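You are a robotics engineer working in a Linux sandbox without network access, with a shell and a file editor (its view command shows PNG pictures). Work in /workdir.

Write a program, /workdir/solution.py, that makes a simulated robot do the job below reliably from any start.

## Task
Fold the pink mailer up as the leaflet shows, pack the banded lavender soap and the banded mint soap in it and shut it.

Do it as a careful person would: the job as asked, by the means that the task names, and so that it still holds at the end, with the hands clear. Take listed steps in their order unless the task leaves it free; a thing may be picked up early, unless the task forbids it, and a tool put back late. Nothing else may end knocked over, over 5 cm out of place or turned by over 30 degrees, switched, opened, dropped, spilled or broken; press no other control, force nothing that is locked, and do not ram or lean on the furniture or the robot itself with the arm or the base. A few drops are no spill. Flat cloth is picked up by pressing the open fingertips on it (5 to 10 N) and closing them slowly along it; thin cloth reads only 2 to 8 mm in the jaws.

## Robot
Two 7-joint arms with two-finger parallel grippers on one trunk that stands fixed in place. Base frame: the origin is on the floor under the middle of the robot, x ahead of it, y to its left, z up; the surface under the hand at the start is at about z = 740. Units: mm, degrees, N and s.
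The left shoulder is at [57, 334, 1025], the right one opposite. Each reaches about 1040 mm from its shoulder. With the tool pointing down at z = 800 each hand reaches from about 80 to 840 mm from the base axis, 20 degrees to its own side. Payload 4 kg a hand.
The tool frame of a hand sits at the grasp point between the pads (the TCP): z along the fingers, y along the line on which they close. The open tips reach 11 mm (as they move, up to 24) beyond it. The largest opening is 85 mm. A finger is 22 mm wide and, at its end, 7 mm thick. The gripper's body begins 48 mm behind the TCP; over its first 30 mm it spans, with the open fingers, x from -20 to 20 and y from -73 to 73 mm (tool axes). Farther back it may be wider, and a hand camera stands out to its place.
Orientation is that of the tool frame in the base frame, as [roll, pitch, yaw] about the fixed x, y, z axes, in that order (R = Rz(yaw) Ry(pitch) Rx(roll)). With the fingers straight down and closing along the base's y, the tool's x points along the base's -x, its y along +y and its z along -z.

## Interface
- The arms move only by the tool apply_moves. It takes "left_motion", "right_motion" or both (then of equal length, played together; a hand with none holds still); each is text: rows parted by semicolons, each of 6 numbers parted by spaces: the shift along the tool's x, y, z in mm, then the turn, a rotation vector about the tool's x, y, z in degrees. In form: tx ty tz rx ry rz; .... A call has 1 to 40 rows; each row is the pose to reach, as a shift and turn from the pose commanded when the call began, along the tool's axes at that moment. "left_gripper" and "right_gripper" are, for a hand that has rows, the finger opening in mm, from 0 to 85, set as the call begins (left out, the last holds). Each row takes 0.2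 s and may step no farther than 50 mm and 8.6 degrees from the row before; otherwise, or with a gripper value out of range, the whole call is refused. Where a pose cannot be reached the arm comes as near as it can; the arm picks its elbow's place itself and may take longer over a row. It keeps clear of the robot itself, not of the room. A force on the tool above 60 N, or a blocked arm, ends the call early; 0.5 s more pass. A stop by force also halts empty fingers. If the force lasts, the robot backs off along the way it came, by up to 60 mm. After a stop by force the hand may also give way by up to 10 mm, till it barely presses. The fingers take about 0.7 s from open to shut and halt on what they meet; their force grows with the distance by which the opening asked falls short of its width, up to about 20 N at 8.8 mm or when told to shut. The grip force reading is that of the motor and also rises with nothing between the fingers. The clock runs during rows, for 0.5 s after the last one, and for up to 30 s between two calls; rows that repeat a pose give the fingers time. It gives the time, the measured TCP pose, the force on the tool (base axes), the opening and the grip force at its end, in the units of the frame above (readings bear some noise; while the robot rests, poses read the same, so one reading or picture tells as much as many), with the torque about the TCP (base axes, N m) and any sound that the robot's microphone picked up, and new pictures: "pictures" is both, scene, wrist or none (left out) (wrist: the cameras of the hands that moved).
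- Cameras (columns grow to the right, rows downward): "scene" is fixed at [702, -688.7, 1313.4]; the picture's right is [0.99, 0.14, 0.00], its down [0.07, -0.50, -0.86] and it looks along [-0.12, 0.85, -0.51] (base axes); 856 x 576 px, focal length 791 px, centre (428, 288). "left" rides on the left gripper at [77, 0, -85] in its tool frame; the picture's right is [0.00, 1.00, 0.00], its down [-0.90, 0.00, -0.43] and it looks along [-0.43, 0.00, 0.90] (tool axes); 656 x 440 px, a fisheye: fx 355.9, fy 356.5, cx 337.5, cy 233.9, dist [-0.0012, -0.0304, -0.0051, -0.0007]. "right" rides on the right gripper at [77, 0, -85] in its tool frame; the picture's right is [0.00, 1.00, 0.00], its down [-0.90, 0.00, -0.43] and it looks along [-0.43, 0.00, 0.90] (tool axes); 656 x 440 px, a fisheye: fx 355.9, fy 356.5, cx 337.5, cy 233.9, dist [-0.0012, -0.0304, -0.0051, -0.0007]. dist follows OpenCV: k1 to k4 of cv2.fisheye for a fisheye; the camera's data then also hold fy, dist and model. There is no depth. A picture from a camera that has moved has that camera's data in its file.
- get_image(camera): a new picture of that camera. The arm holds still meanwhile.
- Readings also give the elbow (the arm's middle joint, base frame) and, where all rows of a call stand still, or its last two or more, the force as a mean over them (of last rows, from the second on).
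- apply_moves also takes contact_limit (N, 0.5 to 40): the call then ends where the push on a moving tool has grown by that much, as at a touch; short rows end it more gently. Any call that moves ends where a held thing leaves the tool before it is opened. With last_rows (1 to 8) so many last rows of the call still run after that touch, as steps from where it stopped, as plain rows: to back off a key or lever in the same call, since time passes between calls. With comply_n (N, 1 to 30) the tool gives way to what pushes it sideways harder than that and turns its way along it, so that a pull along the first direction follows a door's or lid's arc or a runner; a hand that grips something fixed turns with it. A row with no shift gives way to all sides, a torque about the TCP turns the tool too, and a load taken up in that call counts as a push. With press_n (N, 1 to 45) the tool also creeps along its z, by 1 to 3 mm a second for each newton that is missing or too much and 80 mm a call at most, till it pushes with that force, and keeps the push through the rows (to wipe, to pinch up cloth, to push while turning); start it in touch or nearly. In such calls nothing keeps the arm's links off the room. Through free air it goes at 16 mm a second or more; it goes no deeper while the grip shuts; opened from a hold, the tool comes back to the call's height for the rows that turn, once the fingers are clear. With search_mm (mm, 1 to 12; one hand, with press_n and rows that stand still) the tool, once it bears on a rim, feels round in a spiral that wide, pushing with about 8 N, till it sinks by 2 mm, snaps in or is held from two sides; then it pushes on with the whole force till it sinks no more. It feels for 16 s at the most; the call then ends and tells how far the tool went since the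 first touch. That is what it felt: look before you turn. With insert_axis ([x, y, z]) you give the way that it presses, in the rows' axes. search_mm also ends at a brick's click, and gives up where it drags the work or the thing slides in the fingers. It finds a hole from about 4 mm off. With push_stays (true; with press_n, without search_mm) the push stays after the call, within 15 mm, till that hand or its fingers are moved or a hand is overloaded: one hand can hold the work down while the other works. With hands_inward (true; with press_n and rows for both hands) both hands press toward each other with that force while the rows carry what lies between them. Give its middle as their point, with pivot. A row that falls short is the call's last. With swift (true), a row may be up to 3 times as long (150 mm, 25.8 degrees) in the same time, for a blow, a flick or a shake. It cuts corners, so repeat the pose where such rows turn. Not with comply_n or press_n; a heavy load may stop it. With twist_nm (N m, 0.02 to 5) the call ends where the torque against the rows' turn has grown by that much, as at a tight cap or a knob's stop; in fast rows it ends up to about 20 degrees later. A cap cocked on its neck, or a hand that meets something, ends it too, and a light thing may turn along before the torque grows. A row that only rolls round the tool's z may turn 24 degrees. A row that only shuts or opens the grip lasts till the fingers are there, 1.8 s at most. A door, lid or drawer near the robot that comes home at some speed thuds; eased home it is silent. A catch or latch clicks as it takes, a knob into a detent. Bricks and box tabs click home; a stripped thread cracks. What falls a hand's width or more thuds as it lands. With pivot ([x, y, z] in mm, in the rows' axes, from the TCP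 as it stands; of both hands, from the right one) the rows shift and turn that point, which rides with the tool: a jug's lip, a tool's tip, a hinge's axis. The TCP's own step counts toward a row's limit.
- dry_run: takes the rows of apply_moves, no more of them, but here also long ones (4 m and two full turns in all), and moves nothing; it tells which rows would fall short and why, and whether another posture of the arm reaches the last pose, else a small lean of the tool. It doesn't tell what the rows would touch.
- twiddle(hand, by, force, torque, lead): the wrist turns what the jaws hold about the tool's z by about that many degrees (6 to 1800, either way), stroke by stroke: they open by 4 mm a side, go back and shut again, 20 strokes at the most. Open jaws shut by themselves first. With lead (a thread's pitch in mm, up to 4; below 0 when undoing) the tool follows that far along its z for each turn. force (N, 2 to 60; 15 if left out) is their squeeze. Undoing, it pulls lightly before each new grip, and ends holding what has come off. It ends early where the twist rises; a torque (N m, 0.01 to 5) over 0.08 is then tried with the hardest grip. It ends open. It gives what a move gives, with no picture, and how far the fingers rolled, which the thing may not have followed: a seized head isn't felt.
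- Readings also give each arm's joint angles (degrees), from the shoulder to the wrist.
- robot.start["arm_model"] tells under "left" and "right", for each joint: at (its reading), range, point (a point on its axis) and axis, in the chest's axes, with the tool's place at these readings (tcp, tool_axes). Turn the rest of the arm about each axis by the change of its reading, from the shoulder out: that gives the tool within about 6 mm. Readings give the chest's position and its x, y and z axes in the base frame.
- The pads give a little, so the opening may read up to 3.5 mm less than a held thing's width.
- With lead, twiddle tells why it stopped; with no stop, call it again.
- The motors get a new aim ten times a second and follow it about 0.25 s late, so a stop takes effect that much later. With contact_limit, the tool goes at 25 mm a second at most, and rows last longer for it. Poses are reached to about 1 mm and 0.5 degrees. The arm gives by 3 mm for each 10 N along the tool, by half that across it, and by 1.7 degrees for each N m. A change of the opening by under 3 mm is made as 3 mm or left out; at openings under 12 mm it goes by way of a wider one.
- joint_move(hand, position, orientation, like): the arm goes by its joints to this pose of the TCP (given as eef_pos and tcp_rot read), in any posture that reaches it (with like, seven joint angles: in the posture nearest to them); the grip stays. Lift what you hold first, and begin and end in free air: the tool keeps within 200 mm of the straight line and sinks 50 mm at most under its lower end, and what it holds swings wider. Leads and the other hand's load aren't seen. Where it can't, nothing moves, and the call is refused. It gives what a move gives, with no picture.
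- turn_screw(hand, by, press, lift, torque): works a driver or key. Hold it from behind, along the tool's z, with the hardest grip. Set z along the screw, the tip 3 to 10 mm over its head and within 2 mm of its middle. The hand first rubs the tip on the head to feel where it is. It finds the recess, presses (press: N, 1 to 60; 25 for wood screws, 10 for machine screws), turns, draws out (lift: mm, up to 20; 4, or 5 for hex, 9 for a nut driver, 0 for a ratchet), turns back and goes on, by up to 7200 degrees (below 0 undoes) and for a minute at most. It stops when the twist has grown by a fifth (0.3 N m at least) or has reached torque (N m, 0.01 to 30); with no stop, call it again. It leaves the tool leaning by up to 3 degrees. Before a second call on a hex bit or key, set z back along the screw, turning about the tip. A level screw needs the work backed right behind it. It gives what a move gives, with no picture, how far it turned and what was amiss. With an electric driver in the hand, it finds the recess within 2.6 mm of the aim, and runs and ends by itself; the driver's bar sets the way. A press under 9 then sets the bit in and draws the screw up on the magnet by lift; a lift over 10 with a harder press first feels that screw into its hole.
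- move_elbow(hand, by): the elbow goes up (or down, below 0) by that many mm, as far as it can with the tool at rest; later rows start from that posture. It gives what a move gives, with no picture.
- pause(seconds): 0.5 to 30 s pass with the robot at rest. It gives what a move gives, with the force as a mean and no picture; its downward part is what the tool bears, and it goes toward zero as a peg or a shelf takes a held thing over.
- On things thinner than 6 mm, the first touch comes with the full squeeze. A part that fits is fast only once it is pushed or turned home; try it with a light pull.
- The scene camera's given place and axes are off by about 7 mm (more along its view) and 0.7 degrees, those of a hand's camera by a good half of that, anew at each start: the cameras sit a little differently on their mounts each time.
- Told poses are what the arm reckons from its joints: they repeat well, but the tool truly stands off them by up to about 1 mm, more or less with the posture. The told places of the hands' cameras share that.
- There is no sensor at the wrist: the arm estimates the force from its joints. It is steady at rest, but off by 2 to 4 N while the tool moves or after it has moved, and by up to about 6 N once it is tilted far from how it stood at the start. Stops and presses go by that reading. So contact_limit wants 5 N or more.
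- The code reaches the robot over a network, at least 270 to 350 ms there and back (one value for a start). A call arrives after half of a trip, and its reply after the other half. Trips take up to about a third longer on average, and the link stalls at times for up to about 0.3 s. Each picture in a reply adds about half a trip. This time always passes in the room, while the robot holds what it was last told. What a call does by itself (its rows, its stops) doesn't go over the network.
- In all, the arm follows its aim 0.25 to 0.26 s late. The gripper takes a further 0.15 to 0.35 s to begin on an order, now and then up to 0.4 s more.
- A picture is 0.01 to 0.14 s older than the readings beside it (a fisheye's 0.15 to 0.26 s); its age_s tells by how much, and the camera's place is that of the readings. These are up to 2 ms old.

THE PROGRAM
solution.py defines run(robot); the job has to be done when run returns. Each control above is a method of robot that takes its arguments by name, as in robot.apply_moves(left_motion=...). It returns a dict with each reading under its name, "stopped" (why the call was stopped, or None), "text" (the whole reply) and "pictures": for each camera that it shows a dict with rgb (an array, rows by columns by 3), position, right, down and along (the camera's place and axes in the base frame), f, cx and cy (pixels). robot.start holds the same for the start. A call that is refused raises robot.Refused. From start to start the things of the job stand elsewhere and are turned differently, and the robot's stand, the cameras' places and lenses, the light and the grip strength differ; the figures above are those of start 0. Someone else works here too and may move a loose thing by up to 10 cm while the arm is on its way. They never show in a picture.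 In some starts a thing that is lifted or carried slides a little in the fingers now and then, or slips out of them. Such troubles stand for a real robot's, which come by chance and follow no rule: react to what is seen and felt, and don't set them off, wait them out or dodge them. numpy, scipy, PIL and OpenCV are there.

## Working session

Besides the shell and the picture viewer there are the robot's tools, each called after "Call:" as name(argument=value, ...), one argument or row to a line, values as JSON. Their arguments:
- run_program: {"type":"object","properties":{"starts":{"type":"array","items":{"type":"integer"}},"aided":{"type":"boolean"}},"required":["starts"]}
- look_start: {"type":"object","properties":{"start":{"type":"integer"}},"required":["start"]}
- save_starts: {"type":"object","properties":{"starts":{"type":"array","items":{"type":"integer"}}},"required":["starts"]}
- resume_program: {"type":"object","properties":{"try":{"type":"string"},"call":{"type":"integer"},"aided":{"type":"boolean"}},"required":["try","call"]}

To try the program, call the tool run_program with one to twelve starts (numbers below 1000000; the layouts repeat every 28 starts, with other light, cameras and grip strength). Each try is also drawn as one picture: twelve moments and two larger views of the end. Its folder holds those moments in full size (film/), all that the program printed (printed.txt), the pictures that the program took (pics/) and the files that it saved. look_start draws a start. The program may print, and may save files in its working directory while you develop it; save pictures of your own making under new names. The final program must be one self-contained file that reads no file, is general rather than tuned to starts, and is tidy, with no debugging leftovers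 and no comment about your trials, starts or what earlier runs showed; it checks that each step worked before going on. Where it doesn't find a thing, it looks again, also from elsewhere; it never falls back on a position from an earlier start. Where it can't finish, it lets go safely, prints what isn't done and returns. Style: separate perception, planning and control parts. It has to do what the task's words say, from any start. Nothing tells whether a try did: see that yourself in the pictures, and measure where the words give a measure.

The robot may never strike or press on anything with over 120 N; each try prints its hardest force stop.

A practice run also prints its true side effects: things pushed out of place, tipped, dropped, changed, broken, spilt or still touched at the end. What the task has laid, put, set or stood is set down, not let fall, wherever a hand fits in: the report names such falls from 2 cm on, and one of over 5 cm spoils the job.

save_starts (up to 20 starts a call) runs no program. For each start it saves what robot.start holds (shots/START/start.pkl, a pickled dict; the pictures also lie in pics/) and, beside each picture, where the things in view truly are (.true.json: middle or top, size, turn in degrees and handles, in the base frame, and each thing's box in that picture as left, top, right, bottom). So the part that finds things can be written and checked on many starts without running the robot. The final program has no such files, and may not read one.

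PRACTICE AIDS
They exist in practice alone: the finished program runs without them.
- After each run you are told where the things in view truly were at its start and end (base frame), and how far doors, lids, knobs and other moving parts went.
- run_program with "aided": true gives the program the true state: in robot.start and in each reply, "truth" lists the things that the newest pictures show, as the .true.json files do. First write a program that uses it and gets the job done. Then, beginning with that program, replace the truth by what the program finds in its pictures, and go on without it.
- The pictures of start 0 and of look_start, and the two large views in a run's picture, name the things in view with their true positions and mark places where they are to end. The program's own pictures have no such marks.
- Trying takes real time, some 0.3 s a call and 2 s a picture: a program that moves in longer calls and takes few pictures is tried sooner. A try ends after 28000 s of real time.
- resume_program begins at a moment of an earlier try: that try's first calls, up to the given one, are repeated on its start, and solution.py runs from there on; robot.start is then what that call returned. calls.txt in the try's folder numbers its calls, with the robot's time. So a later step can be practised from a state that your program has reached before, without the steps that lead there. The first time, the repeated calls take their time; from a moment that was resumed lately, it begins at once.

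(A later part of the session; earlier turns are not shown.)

View /workdir/runs/038_start22/film.png

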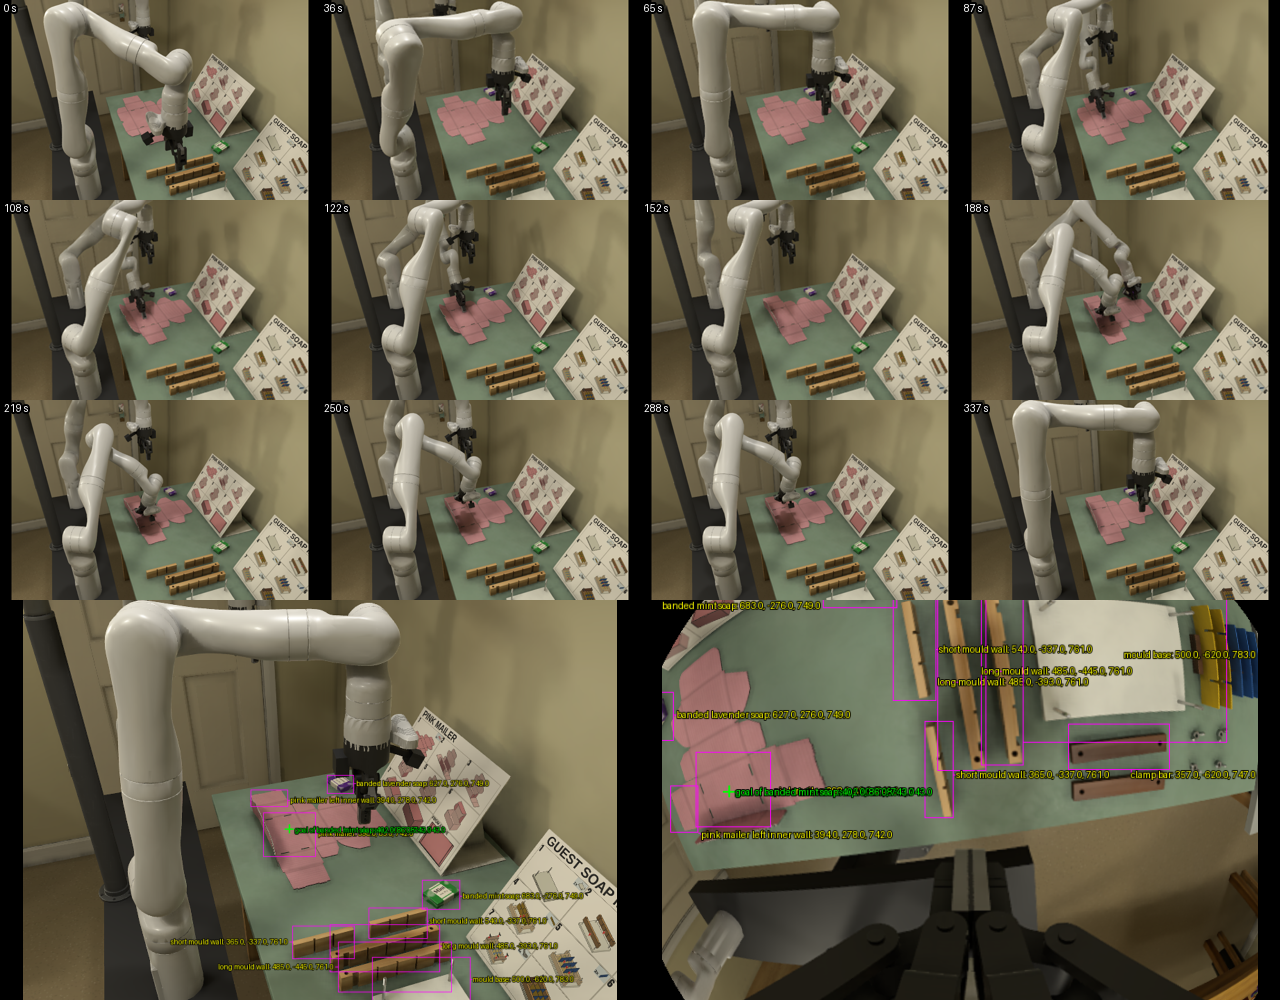

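```bash
cd /workdir && ls runs keep; grep -n "class BackWall" -A42 runs/031_start22/solution.py; sed -n 45,80p runs/038_start22/calls.txt | cut -c1-200
```

```text
keep:
src_033
src_034
src_036
src_038

runs:
003_start2
004_start2
005_start2
006_start2
007_start2
008_start2
009_start10
010_start10
011_start10
012_start10
013_start10
014_start22
015_start22
016_start22
017_start22
018_start22
019_start22
020_start22
021_start22
022_start22
023_start22
024_start22
025_start22
026_start22
027_start22
028_start22
029_start22
030_start22
031_start22
032_start22
033_start22
034_start22
036_start0
036_start24
037_start13
037_start19
037_start2
037_start20
037_start21
037_start26
037_start27
037_start9
038_start0
038_start22
360:class BackWall:
361-    """Gets under the tuck flap's side edge, raises wall and lid as one, then creases the wall low down."""
362-
363-    name = 'back wall'
364-
365-    def __init__(self):
366-        edge = Edge(0, 243, 0, 71.5, 12, camera_inward=True)
367-        self.lift, roll = edge.pry(1, squeeze=4, rise=7)
368-        under = [edge.finger(edge.length - inward, 176 * sin(a), -1, up, -6 * left, roll * left, pitch,
369-                             Y=HALF_DEPTH + 176 * cos(a) - 243 + edge.half)
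370-                 for a, up, pitch, left, inward in ((3.5, 5, 8, 0.7, 4), (5, 5, 22, 0.3, 3.5), (7, 8, 37, 0, 2.5),
371-                                                    (10, 16, 48, 0, 0))]
372-        self.lift += [Move(under), Move([self.behind(a) for a in (12, 20, 30, 40, 50, 60, 70, 60, 48, 37, 25)], 0)]
373-        over = [self.behind(*row) for row in (
374-            (100, 183, 58, 48, 15), (110, 175, 55, 45, 28), (115, 140, 50, 42, 32), (120, 105, 45, 36, 35, 4),
375-            (126, 75, 40, 28, 35, 2), (134, 55, 30, 20, 30, 0), (141, 50, 10, 12, 0, 0), (150, 48, 5, 10, 0, 0),
376-            (157, 48, 5, 10, 0, 0))]
377-        back = over[::-1] + [self.behind(a) for a in (90, 80, 70)]
378-        self.crease = [Move([self.behind(a) for a in np.linspace(40, 90, 6)] + over, settle=1, dwell=14),
379-                       Move(back + [shifted(back[-1], 70, 10, 10)])]
380-        self.holds = Hold.on_blank(-10, 8, 30, 0, hover=80), Hold.on_blank(168, 0, 20, 0, width=70, hover=80)
381-
382-    @staticmethod
383-    def behind(angle, height=186, x=60, lean=50, toward=0, bend=6):
384-        """Fingers behind the wall at its angle, at a distance up from its crease; the lid bends on a little."""
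385-        top = np.array([0, HALF_DEPTH + WALL * cos(angle), 1.5 + WALL * sin(angle)])
386-        along = np.array([0, cos(angle + bend), sin(angle + bend)])
387-        normal = np.array([0, sin(angle + bend), -cos(angle + bend)])
388-        hand = tool(top + (x, 0, 0) + (height - WALL) * along, 180, leaning(toward, lean))
389-        return touching(hand, top, normal, lambda p: p[:, 0] < (71.5 if angle < 105 else 135))
390-
391-
392-class Pinch:
393-    """Holds the box by its front wall, which also sets that wall upright."""
394-
395-    def __init__(self):
396-        def at(y):
397-            return tool((28, y, 16), 0, leaning(0, 18), CARD)
398-
399-        self.grip = at(-HALF_DEPTH)
400-        self.close = [Move([backed(at(-60), 75)], 34), Move([backed(at(-59), 35), self.grip], step=20),
401-                      Move([self.grip], 0, settle=3)]
402-        self.down = [Move([raised(self.grip, -4)])]
45 135.0 s pause
46 137.8 s apply_moves
47 141.3 s joint_move
48 143.4 s apply_moves
49 143.7 s get_image
50 144.3 s get_image
51 146.0 s apply_moves
52 147.9 s apply_moves
53 152.2 s joint_move
54 153.6 s apply_moves
55 165.0 s joint_move
56 166.8 s apply_moves
57 169.2 s apply_moves
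58 176.0 s joint_move
59 178.1 s apply_moves
60 178.4 s get_image
61 178.9 s get_image
62 183.1 s joint_move
63 184.6 s apply_moves
64 186.8 s apply_moves
65 188.5 s apply_moves
66 191.0 s apply_moves
67 195.8 s apply_moves
68 198.2 s apply_moves
69 202.5 s joint_move
70 204.6 s apply_moves
71 204.9 s get_image
72 205.5 s get_image
73 207.3 s apply_moves
74 209.6 s joint_move
75 209.9 s get_image
76 210.4 s get_image
77 212.3 s apply_moves
78 213.4 s joint_move
79 214.6 s apply_moves
80 217.0 s apply_moves
```

```bash
cd /workdir && grep -n "^class Edge" -A48 runs/031_start22/solution.py; sed -n 690,860p runs/031_start22/solution.py; cat runs/031_start22/printed.txt | cut -c1-200
```

```text
301:class Edge:
302-    """Finger poses at the free edge of a flat panel: X runs outward from its crease, Y along it."""
303-
304-    def __init__(self, x, y, outward, length, width, camera_inward):
305-        self.frame = pose((x, y, 0), rot('z', outward))
306-        self.length, self.width = length, width
307-        self.facing = 1 if camera_inward else -1
308-        self.half = width / 2 + 7.5
309-
310-    def finger(self, X, Z, which=0, up=0, yaw=0, roll=0, pitch=0, Y=0):
311-        """Puts a finger's inner side, up from its tip, at (X, Z); which is the finger at +Y or -Y."""
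312-        lean = rot('y', pitch) @ rot('z', yaw) @ rot('x', roll)
313-        offset = (11 * self.facing, self.facing * which * self.half, -up)
314-        return self.frame @ tool((X, Y + which * self.half, Z), 90 + 90 * self.facing, lean, self.width, offset)
315-
316-    def pry(self, lead, squeeze, rise, curl=0.0):
317-        """One finger lifts the edge by friction while the other stays low and then takes it on its face.
318-
319-        Gives the moves and the hand's roll at their end.
320-        """
321-        yaw, X = 6 * lead, self.length
322-
323-        def roll(height):
324-            return lead * np.degrees(np.arcsin(height / 2 / self.half))
325-
326-        def spun(hand_pose, which):
327-            pivot = np.array([X - squeeze - curl * rise ** 2, which * self.half, rise])
328-            return self.frame @ pose(pivot, rot('z', -yaw)) @ pose(-pivot) @ inverse(self.frame) @ hand_pose
329-
330-        meet = [self.finger(X + gap, z, lead, yaw=yaw) for gap, z in ((8, 8), (4, -0.5), (-squeeze, -0.5))]
331-        lift = [self.finger(X - squeeze - curl * z * z, z - 0.5, lead, yaw=yaw, roll=roll(z)) for z in (rise / 2, rise)]
332-        lift.append(spun(lift[-1], lead))
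333-        lift.append(spun(lift[-1], -lead))
334-        return [Move([self.finger(X + 8, 20)], self.width), Move(meet, step=6), Move(lift)], roll(rise)
335-
336-    def push(self, angle, up=12, deeper=0):
337-        """Both fingers behind the panel when it stands at an angle."""
338-        radius = self.length - deeper - (up if angle > 90 else 0)
339-        return self.finger(radius * cos(angle) + 1.5 * sin(angle), 1.5 + radius * sin(angle) - 1.5 * cos(angle),
340-                           up=0 if angle > 90 else up)
341-
342-
343-class FrontWall:
344-    """Lifts the wall while the other hand holds close by, then creases it while that hand holds farther off."""
345-
346-    name = 'front wall'
347-
348-    def __init__(self):
349-        edge = Edge(35, -HALF_DEPTH, -90, 64.5, 20, camera_inward=False)
class Trouble(Exception):
    """A step didn't go as it should."""


class Hands:
    """Moves the hands through absolute poses and keeps the robot's last readings."""

    def __init__(self, robot):
        self.robot, self.reading = robot, robot.start
        self.commanded = {hand: self.measured(hand) for hand in HANDS}
        self.aim = dict(self.commanded)
        self.width = {hand: round(self.reading[hand + '_grip_width']) for hand in HANDS}
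        self.heard = ''

    def measured(self, hand):
        return pose(self.reading[hand + '_eef_pos'], rot('xyz', self.reading[hand + '_tcp_rot']))

    def joints(self, hand):
        return np.array(self.reading[hand + '_joint angles'])

    def opening(self, hand):
        return self.reading[hand + '_grip_width']

    def give(self, hand):
        """How far the hand is pushed off its aim."""
        return self.measured(hand)[:3, 3] - self.aim[hand][:3, 3]

    def call(self, control, **arguments):
        try:
            self.reading = getattr(self.robot, control)(**arguments)
        except self.robot.Refused as refusal:
            raise Trouble(f'the robot refused a move: {refusal}') from refusal
        self.heard += self.reading.get('heard') or ''
        if self.reading['stopped']:
            self.commanded = {hand: self.measured(hand) for hand in HANDS}
        return self.reading['stopped']

    def move(self, hand, poses, width=None, settle=0, step=40, carrying=False):
        """Takes a hand through poses in the base frame, while the other keeps its place and its push."""
        rows = subdivide(self.aim[hand], poses, step, 8) + poses[-1:] * settle
        interruptions = 0
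        while rows:
            rows = subdivide(self.commanded[hand], rows[:1], 45, 8) + rows[1:]
            batch, rows = rows[:40], rows[40:]
            arguments = {hand + '_motion': self.rows_text(hand, batch)}
            if width not in (None, self.width[hand]):
                arguments[hand + '_gripper'] = self.width[hand] = width
            other = OTHER[hand]
            if self.commanded[other] is not self.aim[other]:
                arguments[other + '_motion'] = self.rows_text(other, [self.aim[other]] * len(batch))
            self.commanded.update({hand: batch[-1], other: self.aim[other]})
            stopped = self.call('apply_moves', **arguments)
            self.aim[hand] = self.commanded[hand]
            if 'out of reach' in self.reading['text']:
                self.aim[hand] = self.commanded[hand] = self.measured(hand)
                raise Trouble(f'the {hand} hand fell short of a pose')
            if stopped:
                interruptions += 1
                if carrying or 'left the tool' not in stopped or interruptions > 3:
                    self.aim = dict(self.commanded)
                    raise Trouble(stopped)
                rows = batch[int(stopped.split('row ')[1].split()[0]) - 1:] + rows

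    def rows_text(self, hand, poses):
        changes = [inverse(self.commanded[hand]) @ p for p in poses]
        return '; '.join(' '.join(f'{v:.3f}' for v in (*c[:3, 3], *to_rotvec(c[:3, :3]))) for c in changes)

    def play(self, hand, moves, frame, carrying=False):
        for move in moves:
            self.move(hand, poses_of([move], hand, frame), move.width, move.settle, move.step, carrying)
            if move.push:
                missing = move.push / STIFFNESS - self.give(hand)[2]
                if missing > 6:
                    raise Trouble(f'the {hand} hand found nothing to press on')
                if missing > 1.5:
                    self.move(hand, [raised(self.aim[hand], -missing)])
            if move.dwell:
                self.call('pause', seconds=move.dwell)

    def swing(self, hand, goal, joints):
        """Goes by the joints, through free air, to a pose in a given posture."""
        self.aim[hand] = self.commanded[hand] = goal
        stopped = self.call('joint_move', hand=hand, position=goal[:3, 3].tolist(), like=joints.tolist(),
                            orientation=Rotation.from_matrix(goal[:3, :3]).as_euler('xyz', degrees=True).tolist())
        if stopped:
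            self.aim = dict(self.commanded)
            raise Trouble(stopped)

    def picture(self, camera):
        return self.robot.get_image(camera=camera)['pictures'][camera]

MODEL={'arm_model': {'left': {'at': [-15.91, 17.7, -32.5, 86.84, 9.6, 78.28, 162.72], 'range': [[-175.0, 175.0], [-126.0, 126.0], [-175.0, 175.0], [2.0, 145.0], [-175.0, 175.0], [-117.0, 117.0], [-175.0, 175.0]], 'point': [[60.0, 330.0, -128.4], [58.5, 335.2, 0.0], [118.3, 358.8, 200.4], [178.1, 370.3, 401.9], [371.3, 303.5, 360.5], [470.3, 272.5, 339.0], [470.1, 272.3, 171.5]], 'axis': [[0.0, 0.0, -1.0], [-0.2741, 0.9617, 0.0], [0.2923, 0.0833, 0.9527], [0.261, 0.9514, -0.1633], [0.9347, -0.2914, -0.2034], [0.2976, 0.9547, -0.0001], [-0.0003, 0.0, -1.0]], 'slides': [False, False, False, False, False, False, False], 'tcp': [470.1, 272.3, 29.5], 'tool_axes': [[-1.0, 0.0005, 0.0003], [0.0005, 1.0, 0.0], [-0.0003, 0.0, -1.0]]}, 'right': {'at': [-18.11, 5.93, 22.07, 99.26, -2.09, 75.3, -138.98], 'range': [[-175.0, 175.0], [-126.0, 126.0], [-175.0, 175.0], [2.0, 145.0], [-175.0, 175.0], [-117.0, 117.0], [-175.0, 175.0]], 'point': [[60.0, -330.0, -128.4], [58.3, -335.1, 0.0], [77.0, -347.9, 209.3], [101.8, -349.8, 418.3], [258.8, -476.3, 365.0], [336.6, -542.9, 338.0], [336.2, -543.1, 170.5]], 'axis': [[0.0, 0.0, 1.0], [0.3108, 0.9505, 0.0], [-0.0982, 0.0321, -0.9946], [0.6432, 0.7647, -0.0388], [-0.7337, 0.63, 0.2545], [0.6508, 0.7593, -0.0036], [0.0029, 0.0022, 1.0]], 'slides': [False, False, False, False, False, False, False], 'tcp': [335.8, -543.4, 28.5], 'tool_axes': [[-1.0, -0.0073, 0.003], [-0.0073, 1.0, -0.0022], [-0.0029, -0.0022, -1.0]]}}, 'chest axes': [[1.0, -0.0004, 0.0], [0.0004, 1.0, 0.0], [0.0, 0.0, 1.0]], 'chest position': [0.0, 0.0, 1024.9]}

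import pickle
np.set_printoptions(precision=1, suppress=True, linewidth=200)
class NoRoom:
    def clearance(s,balls,radii): return np.full(balls.shape[:-2],500.)
class Dev:
    """truth-based driver for experiments"""
    def __init__(s,robot,frame,tall=240):
        s.h=Hands(robot); s.p=Planner(robot.start if 'arm_model' in robot.start else MODEL,NoRoom()); s.frame=frame; s.tall=tall; s.holding=set(); s.T={}; s.told={}; s.n=0; s.log=[]; s.parking=False; s.rest={h:resting_pose(h) for h in HANDS}
        call=s.h.call
        def spy(c,**k):
            r=call(c,**k); s.n+=1; s.note(s.h.reading); s.log.append((c,k,{a:b for a,b in s.h.reading.items() if a!='pictures'}))
            if r: print('  STOP',r[:70])
            if s.h.reading.get('heard'): print('  heard',s.h.reading['heard'])
            return r
        s.h.call=spy; s.note(robot.start)
    def note(s,o):
        for t in o.get('truth') or []: s.T[t['name']]=t
    def look(s,c='scene'): s.note(s.h.robot.get_image(camera=c)); s.n+=1
    def show(s,tag,hand,look=True):
        if look: s.look()
        m=s.T['pink mailer']; out=''
        for n,t in sorted(s.T.items()):
            if 'now' in t and n.startswith('pink') and abs(s.told.get(n,0)-t['now'])>=1:
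                s.told[n]=t['now']; out+=' %s=%.0f'%(''.join(w[0] for w in n.split()[2:]).upper(),t['now'])
        print('%s [%d] t=%.0f %s e(%.1f,%.1f,%.1f) w%.0f | %d,%d y%d t%d%s'%(tag,s.n,s.h.reading['time_s'],hand[0].upper(),*(s.frame[:3,:3].T@s.h.give(hand)),s.h.opening(hand),*m['centre'][:2],m['yaw'],m['tilt'],out))
        pickle.dump(s.log,open('log.pkl','wb'))
    def enter(s,hand,moves,frame=None,poses=None):
        poses=poses or poses_of(moves,hand,s.frame if frame is None else frame); o=OTHER[hand]
        r=s.p.route(hand,s.h.joints(hand),s.h.aim[hand],poses,s.h.joints(o),o in s.holding,(s.frame,(-135,-70,0),(135,110,s.tall)))
        if r.score<8 and o not in s.holding and poses[0] is not s.rest[hand] and s.h.aim[o] is not s.rest[o] and not s.parking:
            s.parking=True; s.enter(o,None,poses=[s.rest[o]]); s.enter(hand,None,poses=poses); s.parking=False; return
        print('  route',hand,'%.0f'%r.score,len(r.swings),r.swings[-1][1].round())
        if r.rise[2,3]>s.h.aim[hand][2,3]+1: s.h.move(hand,[r.rise],step=45)
        for p,q in r.swings:
            s.h.swing(hand,p,q)
            if np.abs(s.h.joints(hand)-q).max()>6: print('  got',s.h.joints(hand))
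    def play(s,hand,moves,tags='',frame=None):
        tags=tags.split()
        for i,m in enumerate(moves):
            s.h.play(hand,[m],s.frame if frame is None else frame)
            if i<len(tags) and tags[i]!='-': s.show(tags[i],hand)
    def do(s,hand,moves,tags=''): s.enter(hand,moves); s.play(hand,moves,tags)
    def hold(s,hand,k): s.do(hand,k.down); s.holding.add(hand); s.show('held',hand,False)
    def free(s,hand,k): s.play(hand,k.up); s.holding.discard(hand)
    def side(s,hand):
        w=SideWall(); s.do(hand,w.lift+w.roll+w.close+w.seat+w.leave,'- - - under - - *down - *shut open - - *seat rel')
    def soap(s,hand,name):
        t=s.T[name]; c=np.array(t['centre']); az=bearing(c[:2]-s.p.arms[hand].shoulder[:2]); u=az+wrap(t['yaw']-az,180); F=on_table(c[0],c[1],u-90); g=SoapGrip(22,90)
        s.enter(hand,g.hover+g.take,F); s.play(hand,g.hover,'',F); s.look(hand); s.play(hand,g.take,'- grip lift',F)
        s.do(hand,g.lower+g.let_go,'- *set - out'); t=s.T[name]; print('  soap at',apply(inverse(s.frame),t['centre']),t['yaw'],t['tilt'])
    def lid(s,hand,cam=180):
        l=Lid(cam); s.do(hand,l.grip+l.crease+l.tuck+l.press,'- - grip *tuck - - rel - *straddle half *in free *shut rel')
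def run(robot):
    try: main(robot)
    except Trouble as e: print('TROUBLE',e)
def main(robot):
    d=Dev(robot,on_table(510,30,-90)); P=Pinch(); R=hold_on_rim()
    if robot.start['time_s']<5: d.do('right',P.close+P.down)
    else: d.h.move('right',poses_of(P.down,'right',d.frame)); d.show('start','right')
    d.holding.add('right'); d.do('left',right_back_wall(),'- nudge rel'); d.side('left'); d.hold('left',R); d.free('right',P); d.side('right'); d.free('left',R); d.soap('left','banded lavender soap'); d.soap('right','banded mint soap')
start [2] t=240 R e(-1.1,1.0,2.8) w3 | 512,30 y-90 t0 BW=74 FW=90 LBE=84 LFE=84 RBE=83 RFE=81
  route left 19 1 [-12.  46.   0.  64. -49.  86. -67.]
nudge [7] t=250 L e(-0.5,-0.3,0.2) w0 | 512,29 y-90 t0 BW=93 LLW=10 L=5
rel [9] t=253 L e(0.1,-0.5,-0.5) w0 | 512,29 y-90 t0 BW=86 LLW=1 L=1
  route left 17 1 [ -3.  21. -15.  79.   5.  81.  78.]
under [16] t=272 L e(-0.1,0.2,0.4) w12 | 512,27 y-91 t0 BW=84 LIW=7 LOW=10 LWT=8
*down [20] t=282 L e(0.6,-0.2,1.0) w44 | 512,28 y-91 t0 LBE=90 LFE=90 LIW=55 LOW=90 LWT=89
*shut [23] t=286 L e(-0.2,-0.2,1.7) w9 | 512,29 y-90 t0 LIW=111 LWT=69
open [25] t=288 L e(-0.4,-0.3,-0.2) w24 | 512,28 y-90 t0 LIW=106 LWT=73
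  heard click, click
*seat [29] t=294 L e(1.9,0.2,13.2) w0 | 512,29 y-90 t0 BW=88 LIW=89 LWT=92
rel [31] t=296 L e(-0.4,-0.6,-0.1) w0 | 512,28 y-90 t0
  route left 20 1 [ 58.  25.  75.  87. -39.  91. -72.]
held [37] t=308 L e(0.6,0.2,6.0) w24 | 512,29 y-90 t0
  route right 17 1 [-23.  39. -75.  76.  38.  92.  44.]
under [46] t=333 R e(-0.0,0.1,-0.1) w12 | 512,30 y-90 t0 RIW=7 ROW=10 RWT=7
  STOP stopped in row 10 (right hand): the held thing left the tool; the comm
*down [51] t=345 R e(-0.7,0.0,0.5) w44 | 513,31 y-90 t0 RBE=90 RFE=90 RIW=45 ROW=90 RWT=99
  STOP stopped in row 3 (right hand): the held thing left the tool; the comma
*shut [55] t=351 R e(0.8,0.4,2.2) w10 | 514,28 y-90 t0 RIW=110 RWT=70
open [57] t=353 R e(-0.5,-0.5,0.4) w24 | 514,28 y-90 t0 RIW=102 RWT=77
  heard click, click
*seat [61] t=359 R e(-2.2,0.9,12.6) w0 | 514,28 y-90 t0 RIW=86 RWT=94
rel [63] t=360 R e(-0.0,-0.2,-0.1) w0 | 514,28 y-90 t0 RWT=93
  route left 17 1 [ 10.  39.  30.  80. -43.  71. 105.]
grip [73] t=383 L e(-0.1,-0.1,0.1) w50 | 514,29 y-90 t0 BW=89 L=-1
lift [75] t=384 L e(-0.4,-0.0,0.4) w50 | 514,29 y-90 t0
  route right 21 1 [-25.   6. -15.  98.   2.  75.  10.]
  route left 16 2 [ 49.  16.  15.  95.  -4.  43. -36.]
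*set [83] t=404 L e(-0.0,-0.3,-0.1) w50 | 514,29 y-90 t0
out [86] t=409 L e(-0.3,-0.5,0.0) w60 | 514,29 y-90 t0
  soap at [30.  0. 12.] 0.0 0
  route right 21 1 [ 11.  38.  15.  91. -29.  34.  40.]
grip [92] t=420 R e(0.0,-0.3,-0.3) w50 | 514,29 y-90 t0
lift [94] t=421 R e(0.8,-0.2,0.0) w50 | 514,29 y-90 t0
  route left 20 1 [ 2.  4. 15. 90. -1. 86. 13.]
  route right 16 2 [ 64.  22.  30.  88. -12.  46. -35.]
*set [102] t=440 R e(-1.0,1.1,9.5) w50 | 514,29 y-90 t0
out [105] t=446 R e(-0.5,0.3,0.5) w60 | 514,29 y-90 t0
  soap at [-31.   3.  12.] -1.0 0
```

```bash
cd /workdir && for r in 014 015 016 017 019 020 021 022 023 024 025 026 027 028 029 030; do echo "== $r"; grep -n "BW=" runs/${r}_start22/printed.txt | head -4 | cut -c1-160; done; grep -ln "243" runs/*/solution.py
```

```text
== 014
== 015
== 016
== 017
== 019
== 020
== 021
4:*under [9] t=89 R e(-0.1,-0.4,0.6) F(2.5,0.6,0.7) w13 | 394,84,741 y-84 t0 BW=5 FW=85 LFE=-6 L=2 RFE=-6 RLW=35
== 022
== 023
3:B [8] t=91 R e(2.8,0.9,0.2) F(3.3,2.0,1.3) w12 | 394,84,741 y-84 t0 BW=1 FW=85 LFE=-6 L=1 RFE=-6
4:*under [9] t=94 R e(-0.2,-0.5,1.1) F(0.7,1.8,1.3) w12 | 395,84,741 y-83 t0 BW=6 FW=85 LFE=-6 L=4 RFE=-6
7:40 [11] t=95 R e(0.0,0.0,0.0) F(2.8,-0.8,2.7) w0 | 395,85,741 y-83 t0 BW=4 FW=85 LFE=-6 L=3 RFE=-6
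== 024
3:B [8] t=91 R e(2.8,0.9,0.2) F(3.3,2.0,1.3) w12 | 394,84,741 y-84 t0 BW=1 FW=85 LFE=-6 L=1 RFE=-6
4:*under [9] t=94 R e(-0.2,-0.5,1.1) F(0.7,1.8,1.3) w12 | 395,84,741 y-83 t0 BW=6 FW=85 LFE=-6 L=4 RFE=-6
5:40 [11] t=95 R e(0.2,0.6,0.7) F(2.9,3.6,2.3) w0 | 395,84,741 y-83 t0 BW=35 FW=85 LFE=-6 L=11 RFE=-6 TF=1
6:*70 [13] t=97 R e(0.1,-0.2,0.4) F(2.0,1.4,2.7) w0 | 395,84,741 y-83 t0 BW=67 FW=85 LFE=-6 L=10 RFE=-6 TF=2
== 025
4:*under [9] t=94 R e(-0.0,0.4,-0.2) F(1.6,1.2,0.6) w13 | 395,84,741 y-83 t0 BW=6 FW=85 LFE=-6 L=4 RFE=-6
5:*70 [12] t=97 R e(0.6,-0.0,-0.3) F(0.9,1.1,3.1) w0 | 395,84,741 y-83 t0 BW=67 FW=85 LFE=-6 L=10 RFE=-6 TF=2
6:rel [14] t=100 R e(0.3,0.6,-0.3) F(1.6,2.9,4.3) w0 | 395,84,741 y-83 t0 BW=27 FW=85 LFE=-6 RFE=-6 TF=1
7:hold [17] t=107 L e(0.6,0.1,9.8) F(0.7,-0.7,31.2) w74 R e(0.9,0.5,-0.5) F(0.9,2.6,3.8) w0 | 395,84,742 y-83 t0 BW=27? FW=85 LFE=-6 RFE=-6? TF=1
== 026
1:push [2] t=117 R e(0.5,4.8,3.1) F(7.4,11.8,14.7) w0 | 393,84,741 y-84 t0 BW=145 FW=85 LBE=-18 LFE=-6 LIW=1 LWT=-1 RBE=-18
2:dwelt [3] t=117 R e(0.5,4.8,3.1) F(7.4,11.8,14.7) w0 | 392,84,741 y-84 t0 BW=150 FW=82 LBE=-37 LFE=-6 LIW=1 LWT=-1 RBE=-37
3:rel [5] t=142 R e(-1.7,-3.6,-8.1) F(0.7,-0.2,2.2) w0 | 392,84,742 y-84 t0 BW=90 FW=82 LBE=-19 LFE=-6 LIW=1 LWT=-1 RBE=-19
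4:push [8] t=148 R e(-0.2,1.5,1.5) F(4.8,7.2,13.9) w0 | 392,84,741 y-84 t0 BW=149 FW=82 LBE=-29 LFE=-6 LIW=1 LWT=-1 L=2 RBE=-29
== 027
1:*147 [3] t=125 L e(-0.1,0.0,-0.1) F(0.5,-1.3,30.5) w74 R e(2.6,4.4,4.7) F(5.7,5.7,8.5) w0 | 394,84,741 y-83 t0 BW=145 FW=85 LBE=-20 LFE=-6 LIW=1 L=1 RBE=-20
2:rel [5] t=130 R e(-0.6,0.1,-0.1) F(1.5,0.1,2.7) w0 | 394,84,742 y-83 t0 BW=85 FW=85 LBE=-8 LFE=-6 LIW=1 L=1 RBE=-8
4:grip [16] t=152 L e(-0.0,-0.0,0.0) F(1.3,-0.5,0.8) w3 | 395,84,742 y-83 t0 BW=82 FW=90 LBE=-8 LFE=-6 RBE=-8 RFE=-6
5:*held [18] t=156 L e(0.3,0.2,3.7) F(0.4,-1.5,8.1) w3 | 511,30,742 y-90 t0 BW=80 FW=90 LBE=-8 LFE=-6 RBE=-8 RFE=-6
== 028
1:*nudge [5] t=307 R e(0.5,0.3,0.4) F(1.9,2.4,2.7) w0 | 510,29,742 y-90 t0 BW=92 FW=90 LBE=88 LFE=86 LIW=69 LOW=50 LWT=31 L=3 RBE=83 RFE=81 RLW=10
2:rel [7] t=311 R e(-0.8,0.5,-0.2) F(3.6,-0.2,2.6) w0 | 510,29,742 y-90 t0 BW=86 LBE=84 L=1 RLW=1
5:under [14] t=328 R e(0.6,0.2,0.2) F(3.8,1.2,0.7) w12 | 511,31,742 y-90 t0 BW=84 RIW=6 ROW=10 RWT=7
== 029
9:look [17] t=376 L e(-2.3,1.8,0.4) F(-3.7,0.5,0.6) w3 R e(4.7,2.9,12.9) F(8.7,-2.9,20.8) w0 | 513,32,742 y-88 t0 BW=88 L=16? RLW=-9
== 030
3:nudge [11] t=259 L e(-0.2,0.7,0.3) w0 | 511,17 y-90 t2 BW=93 FW=88 LBE=84 LFE=84 LLW=6 LOW=-3 LWT=1 L=3 RBE=83 RFE=81
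4:rel [13] t=262 L e(0.3,-0.8,-0.1) w0 | 512,16 y-90 t3 BW=85 LIW=1 LLW=1 L=1
8:*shut [27] t=294 L e(4.3,-0.2,0.3) w4 | 510,21 y-90 t4 BW=83 FW=86 LBE=85 LOW=-1
runs/022_start22/solution.py
runs/023_start22/solution.py
runs/024_start22/solution.py
runs/025_start22/solution.py
runs/026_start22/solution.py
runs/027_start22/solution.py
runs/028_start22/solution.py
runs/029_start22/solution.py
runs/030_start22/solution.py
runs/031_start22/solution.py
runs/032_start22/solution.py
runs/033_start22/solution.py
runs/034_start22/solution.py
runs/036_start0/solution.py
runs/036_start24/solution.py
runs/037_start13/solution.py
runs/037_start19/solution.py
runs/037_start2/solution.py
runs/037_start20/solution.py
runs/037_start21/solution.py
runs/037_start26/solution.py
runs/037_start27/solution.py
runs/037_start9/solution.py
runs/038_start0/solution.py
runs/038_start22/solution.py
```

```bash
cd /workdir && grep -n "243" -B12 -A22 runs/025_start22/solution.py | cut -c1-260; cat runs/025_start22/printed.txt runs/024_start22/printed.txt| cut -c1-200;  grep -n "def pry" -A22 runs/025_start22/solution.py | cut -c1-260; grep -n "class Edge" -A14 runs/025_start22/solution.py | cut -c1-260
```

```text
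226-    b.go(right=[c.push(t,L) for t in np.linspace(150,65,8)]); b.show('rel',M,R_)
227-    unhold(b,'left')
228-def outline(w):
229-    """points on the edges of the fingers, from the tips back (tool frame)"""
230-    r=reach(w); d=np.arange(0,100,1.); hy=np.interp(d,[0,37,38,48,75,88],[7.5,7.5,20,31,55-w/4,64-w/2])+w/2; hx=np.interp(d,[0,37,38,70,72],[11,11,14,14,19])
231-    return np.vstack([np.c_[a*hx,k*hy,r-d] for a in(1,-1) for k in(1,-1)])
232-def behind(M,th,v,x,lean,az=0,bend=0,w=0,cam=180,pre=0):
233-    t=np.radians(th); l=np.radians(th+bend); k=np.array([0,54+65*np.cos(t),1.5+65*np.sin(t)]); n=np.array([0,np.sin(l),-np.cos(l)]); a=np.array([0,np.cos(l),np.sin(l)])
234-    T=tool(k+(x,0,0)+(v-65)*a,cam,leaning(az,lean),w)
235-    Q=outline(w)@T[:3,:3].T+T[:3,3]; V=(Q-k)@a+65; Q=Q[Q[:,0]<(71.5 if th<105 else 135)]
236-    return M@pose(n*(1.5-((Q-k)@n).min()))@T
237-def back(b):
238:    M=b.M; c=Crease(M,0,243,0,True,12); L=71.5; R_=('right',)
239-    H=hold_pose('left',10,8,30,cam=180)
240-    travel(b,left=up(M@H,80),right=c.finger(L+8,20),lg=0,rg=12,order=('right','left')); hold(b,M,'left',H,30); b.show('hold',M)
241-    roll=pry(b,'right',c,L,a=1,pre=4,rise=7,curl=1e9)
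242-    def under(th,u,pitch,k=0,inw=0):
243:        t=np.radians(th); r=176; return c.finger(L-inw,r*np.sin(t),-1,u,-6*k,roll*k,pitch,Y=54+r*np.cos(t)-243+c.h)
244-    b.go(right=[under(th,u,p,k,i) for th,u,p,k,i in((3.5,5,8,.7,4),(5,5,22,.3,3.5),(7,8,37,0,2.5),(10,16,48,0,0))]); b.show('*under',M,R_)
245-    if ang(b,'back wall')<3: raise SystemExit_()
246-    P=lambda th,v=186,x=60,lean=50,az=0,bend=6:behind(M,th,v,x,lean,az,bend)
247-    b.go(right=[P(t) for t in(12,20,30,40)],rg=0)
248-    b.go(right=[P(t) for t in(50,60,70)]); b.look(); b.show('*70',M,R_)
249-    b.go(right=[P(t) for t in np.linspace(60,25,4)]); b.look(); b.show('rel',M,R_)
250-    unhold(b,'left',80)
251-    H=hold_pose('left',-168,0,20,w=70,cam=180)
252-    b.go(left=[up(M@H,80),up(M@H,20)],lg=70); hold(b,M,'left',H,30); b.show('hold',M)
253-    b.go(right=[P(t) for t in np.linspace(40,90,6)]+[P(100,183,58,48,15),P(110,175,55,45,28)]); b.look(); b.show('*110',M)
254-    path=[(110,175,55,45,28,6),(115,140,50,42,32,6),(120,105,45,36,35,4),(126,75,40,28,35,2),(134,55,30,20,30,0),(141,50,10,12,0,0),(150,48,5,10,0,0),(157,48,5,10,0,0)]
255-    b.go(right=[P(*p) for p in path[1:4]]); b.look(); b.show('126',M,R_)
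256-    b.go(right=[P(*p) for p in path[4:]],hold=1); b.look(); b.show('*147',M)
257-    b.go(right=[P(*p) for p in path[::-1]]+[P(100,183,58,48,15)]+[P(t) for t in(90,80,70)]+[M@pose((60,10,10))@inv(M)@P(70)]); b.look(); b.show('rel',M,R_)
258-    unhold(b,'left')
259-
260-def against(T,w,p,n,keep=None):
261-    """T shifted along n till the fingers just touch the plane through p"""
262-    Q=outline(w)@T[:3,:3].T+T[:3,3]
263-    if keep: Q=Q[keep(Q)]
264-    return pose(n*(1.5-((Q-p)@n).min()))@T
265-def base_hold(b,h,x,y,force=25,lean=20):
hold [6] t=87 L e(-0.5,-0.1,11.3) F(-3.8,-1.9,28.7) w0 R e(0.3,0.1,0.5) F(-0.5,0.8,1.0) w12 | 394,84,741 y-85 t0 FW=85 LFE=-6 RFE=-6
pre [7] t=89 R e(3.5,0.8,0.5) F(2.2,2.9,1.9) w13 | 394,84,741 y-84 t0 FW=85 LFE=-6 RFE=-6
B [8] t=91 R e(3.3,0.6,-0.8) F(4.0,1.6,0.8) w12 | 394,84,741 y-84 t0 FW=85 LFE=-6 RFE=-6
*under [9] t=94 R e(-0.0,0.4,-0.2) F(1.6,1.2,0.6) w13 | 395,84,741 y-83 t0 BW=6 FW=85 LFE=-6 L=4 RFE=-6
*70 [12] t=97 R e(0.6,-0.0,-0.3) F(0.9,1.1,3.1) w0 | 395,84,741 y-83 t0 BW=67 FW=85 LFE=-6 L=10 RFE=-6 TF=2
rel [14] t=100 R e(0.3,0.6,-0.3) F(1.6,2.9,4.3) w0 | 395,84,741 y-83 t0 BW=27 FW=85 LFE=-6 RFE=-6 TF=1
hold [17] t=107 L e(0.6,0.1,9.8) F(0.7,-0.7,31.2) w74 R e(0.9,0.5,-0.5) F(0.9,2.6,3.8) w0 | 395,84,742 y-83 t0 BW=27? FW=85 LFE=-6 RFE=-6? TF=1
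*110 [19] t=110 L e(0.5,-0.1,9.9) F(0.7,-1.3,30.6) w74 R e(1.0,0.8,-0.8) F(1.2,0.6,2.2) w0 | 395,84,742 y-83 t0 BW=107 FW=85? LBE=-2 LFE=-6 LIW=1 L=8 RFE=-6
126 [21] t=112 R e(0.8,1.7,0.3) F(-0.6,1.9,3.5) w0 | 395,84,741 y-83 t0 BW=122 FW=85 LBE=-1 LFE=-6 LIW=1 L=3 RFE=-6?
*147 [23] t=114 L e(0.5,-0.1,9.9) F(0.5,-1.2,30.2) w74 R e(2.6,6.2,6.6) F(6.2,6.2,13.6) w0 | 395,84,741 y-83 t0 BW=141 FW=85 LBE=-7 LFE=-6 LIW=1 L=2 RBE=-7 RFE=-6?
rel [25] t=120 R e(-0.2,0.4,0.3) F(2.0,0.5,0.5) w0 | 395,84,742 y-83 t0 BW=72 FW=85 LBE=-1 LFE=-6 LIW=1 L=1 RBE=-1 RFE=-6?
  (left the tool)
grip [36] t=144 R e(-2.4,4.9,8.8) F(1.4,4.9,14.6) w3 | 375,88,742 y-78 t0 BW=65 FW=86 LBE=-1 LFE=-6 RBE=-1 RFE=-6
*set [38] t=147 R e(-0.2,0.9,8.6) F(2.8,-2.5,20.2) w3 | 490,39,742 y-90 t0 BW=65 FW=87 LBE=-1 LFE=-6 RBE=-1 RFE=-6
*ear [50] t=180 R e(0.0,-0.3,0.3) F(0.3,-0.8,1.9) w0 | 491,39,741 y-90 t0 BW=72 FW=85 LBE=-1 LFE=-6 RBE=139 RFE=-6
rel [52] t=184 R e(1.0,0.2,-0.3) F(0.1,1.9,2.4) w0 | 491,39,741 y-90 t0 BW=68 FW=85 LBE=-1 LFE=-6 RBE=74 RFE=-6
*ear [55] t=190 R e(-0.2,0.3,-0.0) F(1.5,1.1,3.0) w0 | 491,39,741 y-90 t0 BW=68 FW=73 LBE=-1 LFE=-6 RBE=74 RFE=149
rel [57] t=194 R e(-0.4,-0.5,0.4) F(-0.4,1.3,1.2) w0 | 491,39,741 y-90 t0 BW=68 FW=71 LBE=-1 LFE=-6 RBE=74 RFE=80
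*ear [68] t=217 L e(0.4,-0.4,0.1) F(-0.1,-1.8,1.5) w0 | 491,39,741 y-90 t0 BW=67 FW=71 LBE=136 LFE=-6 RBE=74 RFE=80
rel [70] t=221 L e(-0.0,0.0,0.1) F(0.3,-1.4,-0.2) w0 | 491,39,741 y-90 t0 BW=67 FW=72 LBE=70 LFE=-6 RBE=74 RFE=80
*ear [73] t=229 L e(-0.1,0.2,-0.1) F(1.1,0.8,-0.2) w0 | 492,39,741 y-90 t0 BW=67 FW=68 LBE=70 LFE=157 RBE=74 RFE=80
rel [75] t=232 L e(-1.0,0.0,0.0) F(0.1,-0.3,-0.6) w0 | 492,39,741 y-90 t0 BW=67 FW=68 LBE=70 LFE=86 RBE=74 RFE=79
hold [6] t=87 L e(-0.3,-0.1,11.2) F(-4.0,-2.3,28.9) w0 R e(-0.2,-0.5,0.3) F(-0.4,0.4,0.8) w13 | 394,84,741 y-85 t0 FW=85 LFE=-6 RFE=-6
pre [7] t=89 R e(3.4,0.3,-0.2) F(2.5,2.5,1.5) w12 | 394,84,741 y-85 t0 FW=85 LFE=-6 RFE=-6
B [8] t=91 R e(2.8,0.9,0.2) F(3.3,2.0,1.3) w12 | 394,84,741 y-84 t0 BW=1 FW=85 LFE=-6 L=1 RFE=-6
*under [9] t=94 R e(-0.2,-0.5,1.1) F(0.7,1.8,1.3) w12 | 395,84,741 y-83 t0 BW=6 FW=85 LFE=-6 L=4 RFE=-6
40 [11] t=95 R e(0.2,0.6,0.7) F(2.9,3.6,2.3) w0 | 395,84,741 y-83 t0 BW=35 FW=85 LFE=-6 L=11 RFE=-6 TF=1
*70 [13] t=97 R e(0.1,-0.2,0.4) F(2.0,1.4,2.7) w0 | 395,84,741 y-83 t0 BW=67 FW=85 LFE=-6 L=10 RFE=-6 TF=2
rel [15] t=100 R e(-0.3,-0.3,0.1) F(2.1,1.1,3.2) w0 | 395,84,741 y-83 t0 BW=28 FW=85 LFE=-6 RFE=-6 TF=1
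hold [18] t=107 L e(0.5,0.5,10.2) F(-1.2,-1.9,29.8) w73 R e(0.2,-0.5,-0.1) F(1.6,1.7,1.3) w0 | 395,84,742 y-83 t0 BW=28? FW=85 LFE=-6 RFE=-6? TF=1
*110 [20] t=110 L e(0.4,0.3,10.4) F(-0.6,-1.3,28.6) w73 R e(-0.2,-0.8,0.6) F(1.0,1.5,4.1) w0 | 394,84,742 y-83 t0 BW=107 FW=85? LBE=-2 LFE=-6 L=7 RFE=-6
126 [22] t=112 R e(-0.4,0.2,0.5) F(-0.8,-0.2,4.3) w0 | 394,84,742 y-83 t0 BW=121 FW=85 LBE=-1 LFE=-6 L=3 RFE=-6?
*147 [24] t=114 L e(0.5,0.3,10.3) F(-0.3,-1.1,28.7) w73 R e(2.3,3.1,3.6) F(4.0,5.0,6.0) w0 | 394,84,741 y-83 t0 BW=138 FW=85 LBE=-4 LFE=-6 L=2 RBE=-4 RFE=-6?
Traceback (most recent call last):
  File "solution.py", line 22, in run
    try: main(robot)
         ~~~~^^^^^^^
  File "solution.py", line 261, in main
    fresh(b); back(b); fresh(b)
              ~~~~^^^
  File "solution.py", line 257, in back
    b.go(right=[P(*p) for p in path[::-1]]+[P(100,183,58,48,15)]+[P(t) for t in(90,80,70)]+[P(66,186,120)]); b.look(); b.show('rel',M,R_)
                                                                                            ~^^^^^^^^^^^^
  File "solution.py", line 246, in <lambda>
    P=lambda th,v=186,x=60,lean=50,az=0,bend=6:behind(M,th,v,x,lean,az,bend)
                                               ~~~~~~^^^^^^^^^^^^^^^^^^^^^^^
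  File "solution.py", line 236, in behind
    return M@pose(n*(1.5-((Q-k)@n).min()))@T
                         ~~~~~~~~~~~~~^^
ValueError: zero-size array to reduction operation minimum which has no identity
157:def pry(b,h,c,L,a=1,pre=6,rise=8,curl=130,yaw=6,rows=2,split=False,dz=-0.5):
158-    """lift an edge by the friction of one finger and hand it over to the face of the other"""
159-    roll=lambda z:a*np.degrees(np.arcsin(z/(2*c.h)))
160-    b.go(**{h:[c.finger(L+8,8,a,yaw=yaw*a),c.finger(L+4,dz,a,yaw=yaw*a),c.finger(L-pre,dz,a,yaw=yaw*a)]},step=6); b.show('pre',b.M,(h,))
161-    P=[c.finger(L-pre-z*z/curl,z+dz,a,yaw=yaw*a,roll=roll(z)) for z in np.arange(1,rows+1)*rise/rows]
162-    X=L-pre-rise**2/curl; T=P[-1]
163-    if split: b.go(**{h:P},turn=8.5); b.show('A',b.M,(h,)); P=[]
164-    def spin(T,f): p=np.array([X,f*c.h,rise]); return c.F@pose(p,rot('z',-yaw*a))@pose(-p)@inv(c.F)@T
165-    P.append(spin(T,a)); P.append(spin(P[-1],-a))
166-    b.go(**{h:P},turn=8.5); b.show('B',b.M,(h,))
167-    return roll(rise)
168-def rodr(a,t):
169-    K=np.array([[0,-a[2],a[1]],[a[2],0,-a[0]],[-a[1],a[0],0]]); return np.eye(3)+np.sin(t)*K+(1-np.cos(t))*K@K
170-class Kin:
171-    def __init__(s,start,h):
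172-        m=start['arm_model'][h]; C=np.array(start['chest axes']).T; c=np.array(start['chest position'])
173-        s.at=np.array(m['at']); s.P=np.array(m['point'])@C.T+c; s.A=np.array(m['axis'])@C.T; s.A/=np.linalg.norm(s.A,axis=1)[:,None]
174-        s.T=np.eye(4); s.T[:3,3]=C@m['tcp']+c; s.T[:3,:3]=Rot.from_matrix(C@np.array(m['tool_axes']).T).as_matrix()
175-        s.lo,s.hi=np.array(m['range']).T
176-    def fk(s,q):
177-        R=np.eye(3); t=np.zeros(3); P=np.zeros((7,3)); A=np.zeros((7,3))
178-        for i in range(7):
179-            P[i]=R@s.P[i]+t; A[i]=R@s.A[i]
```

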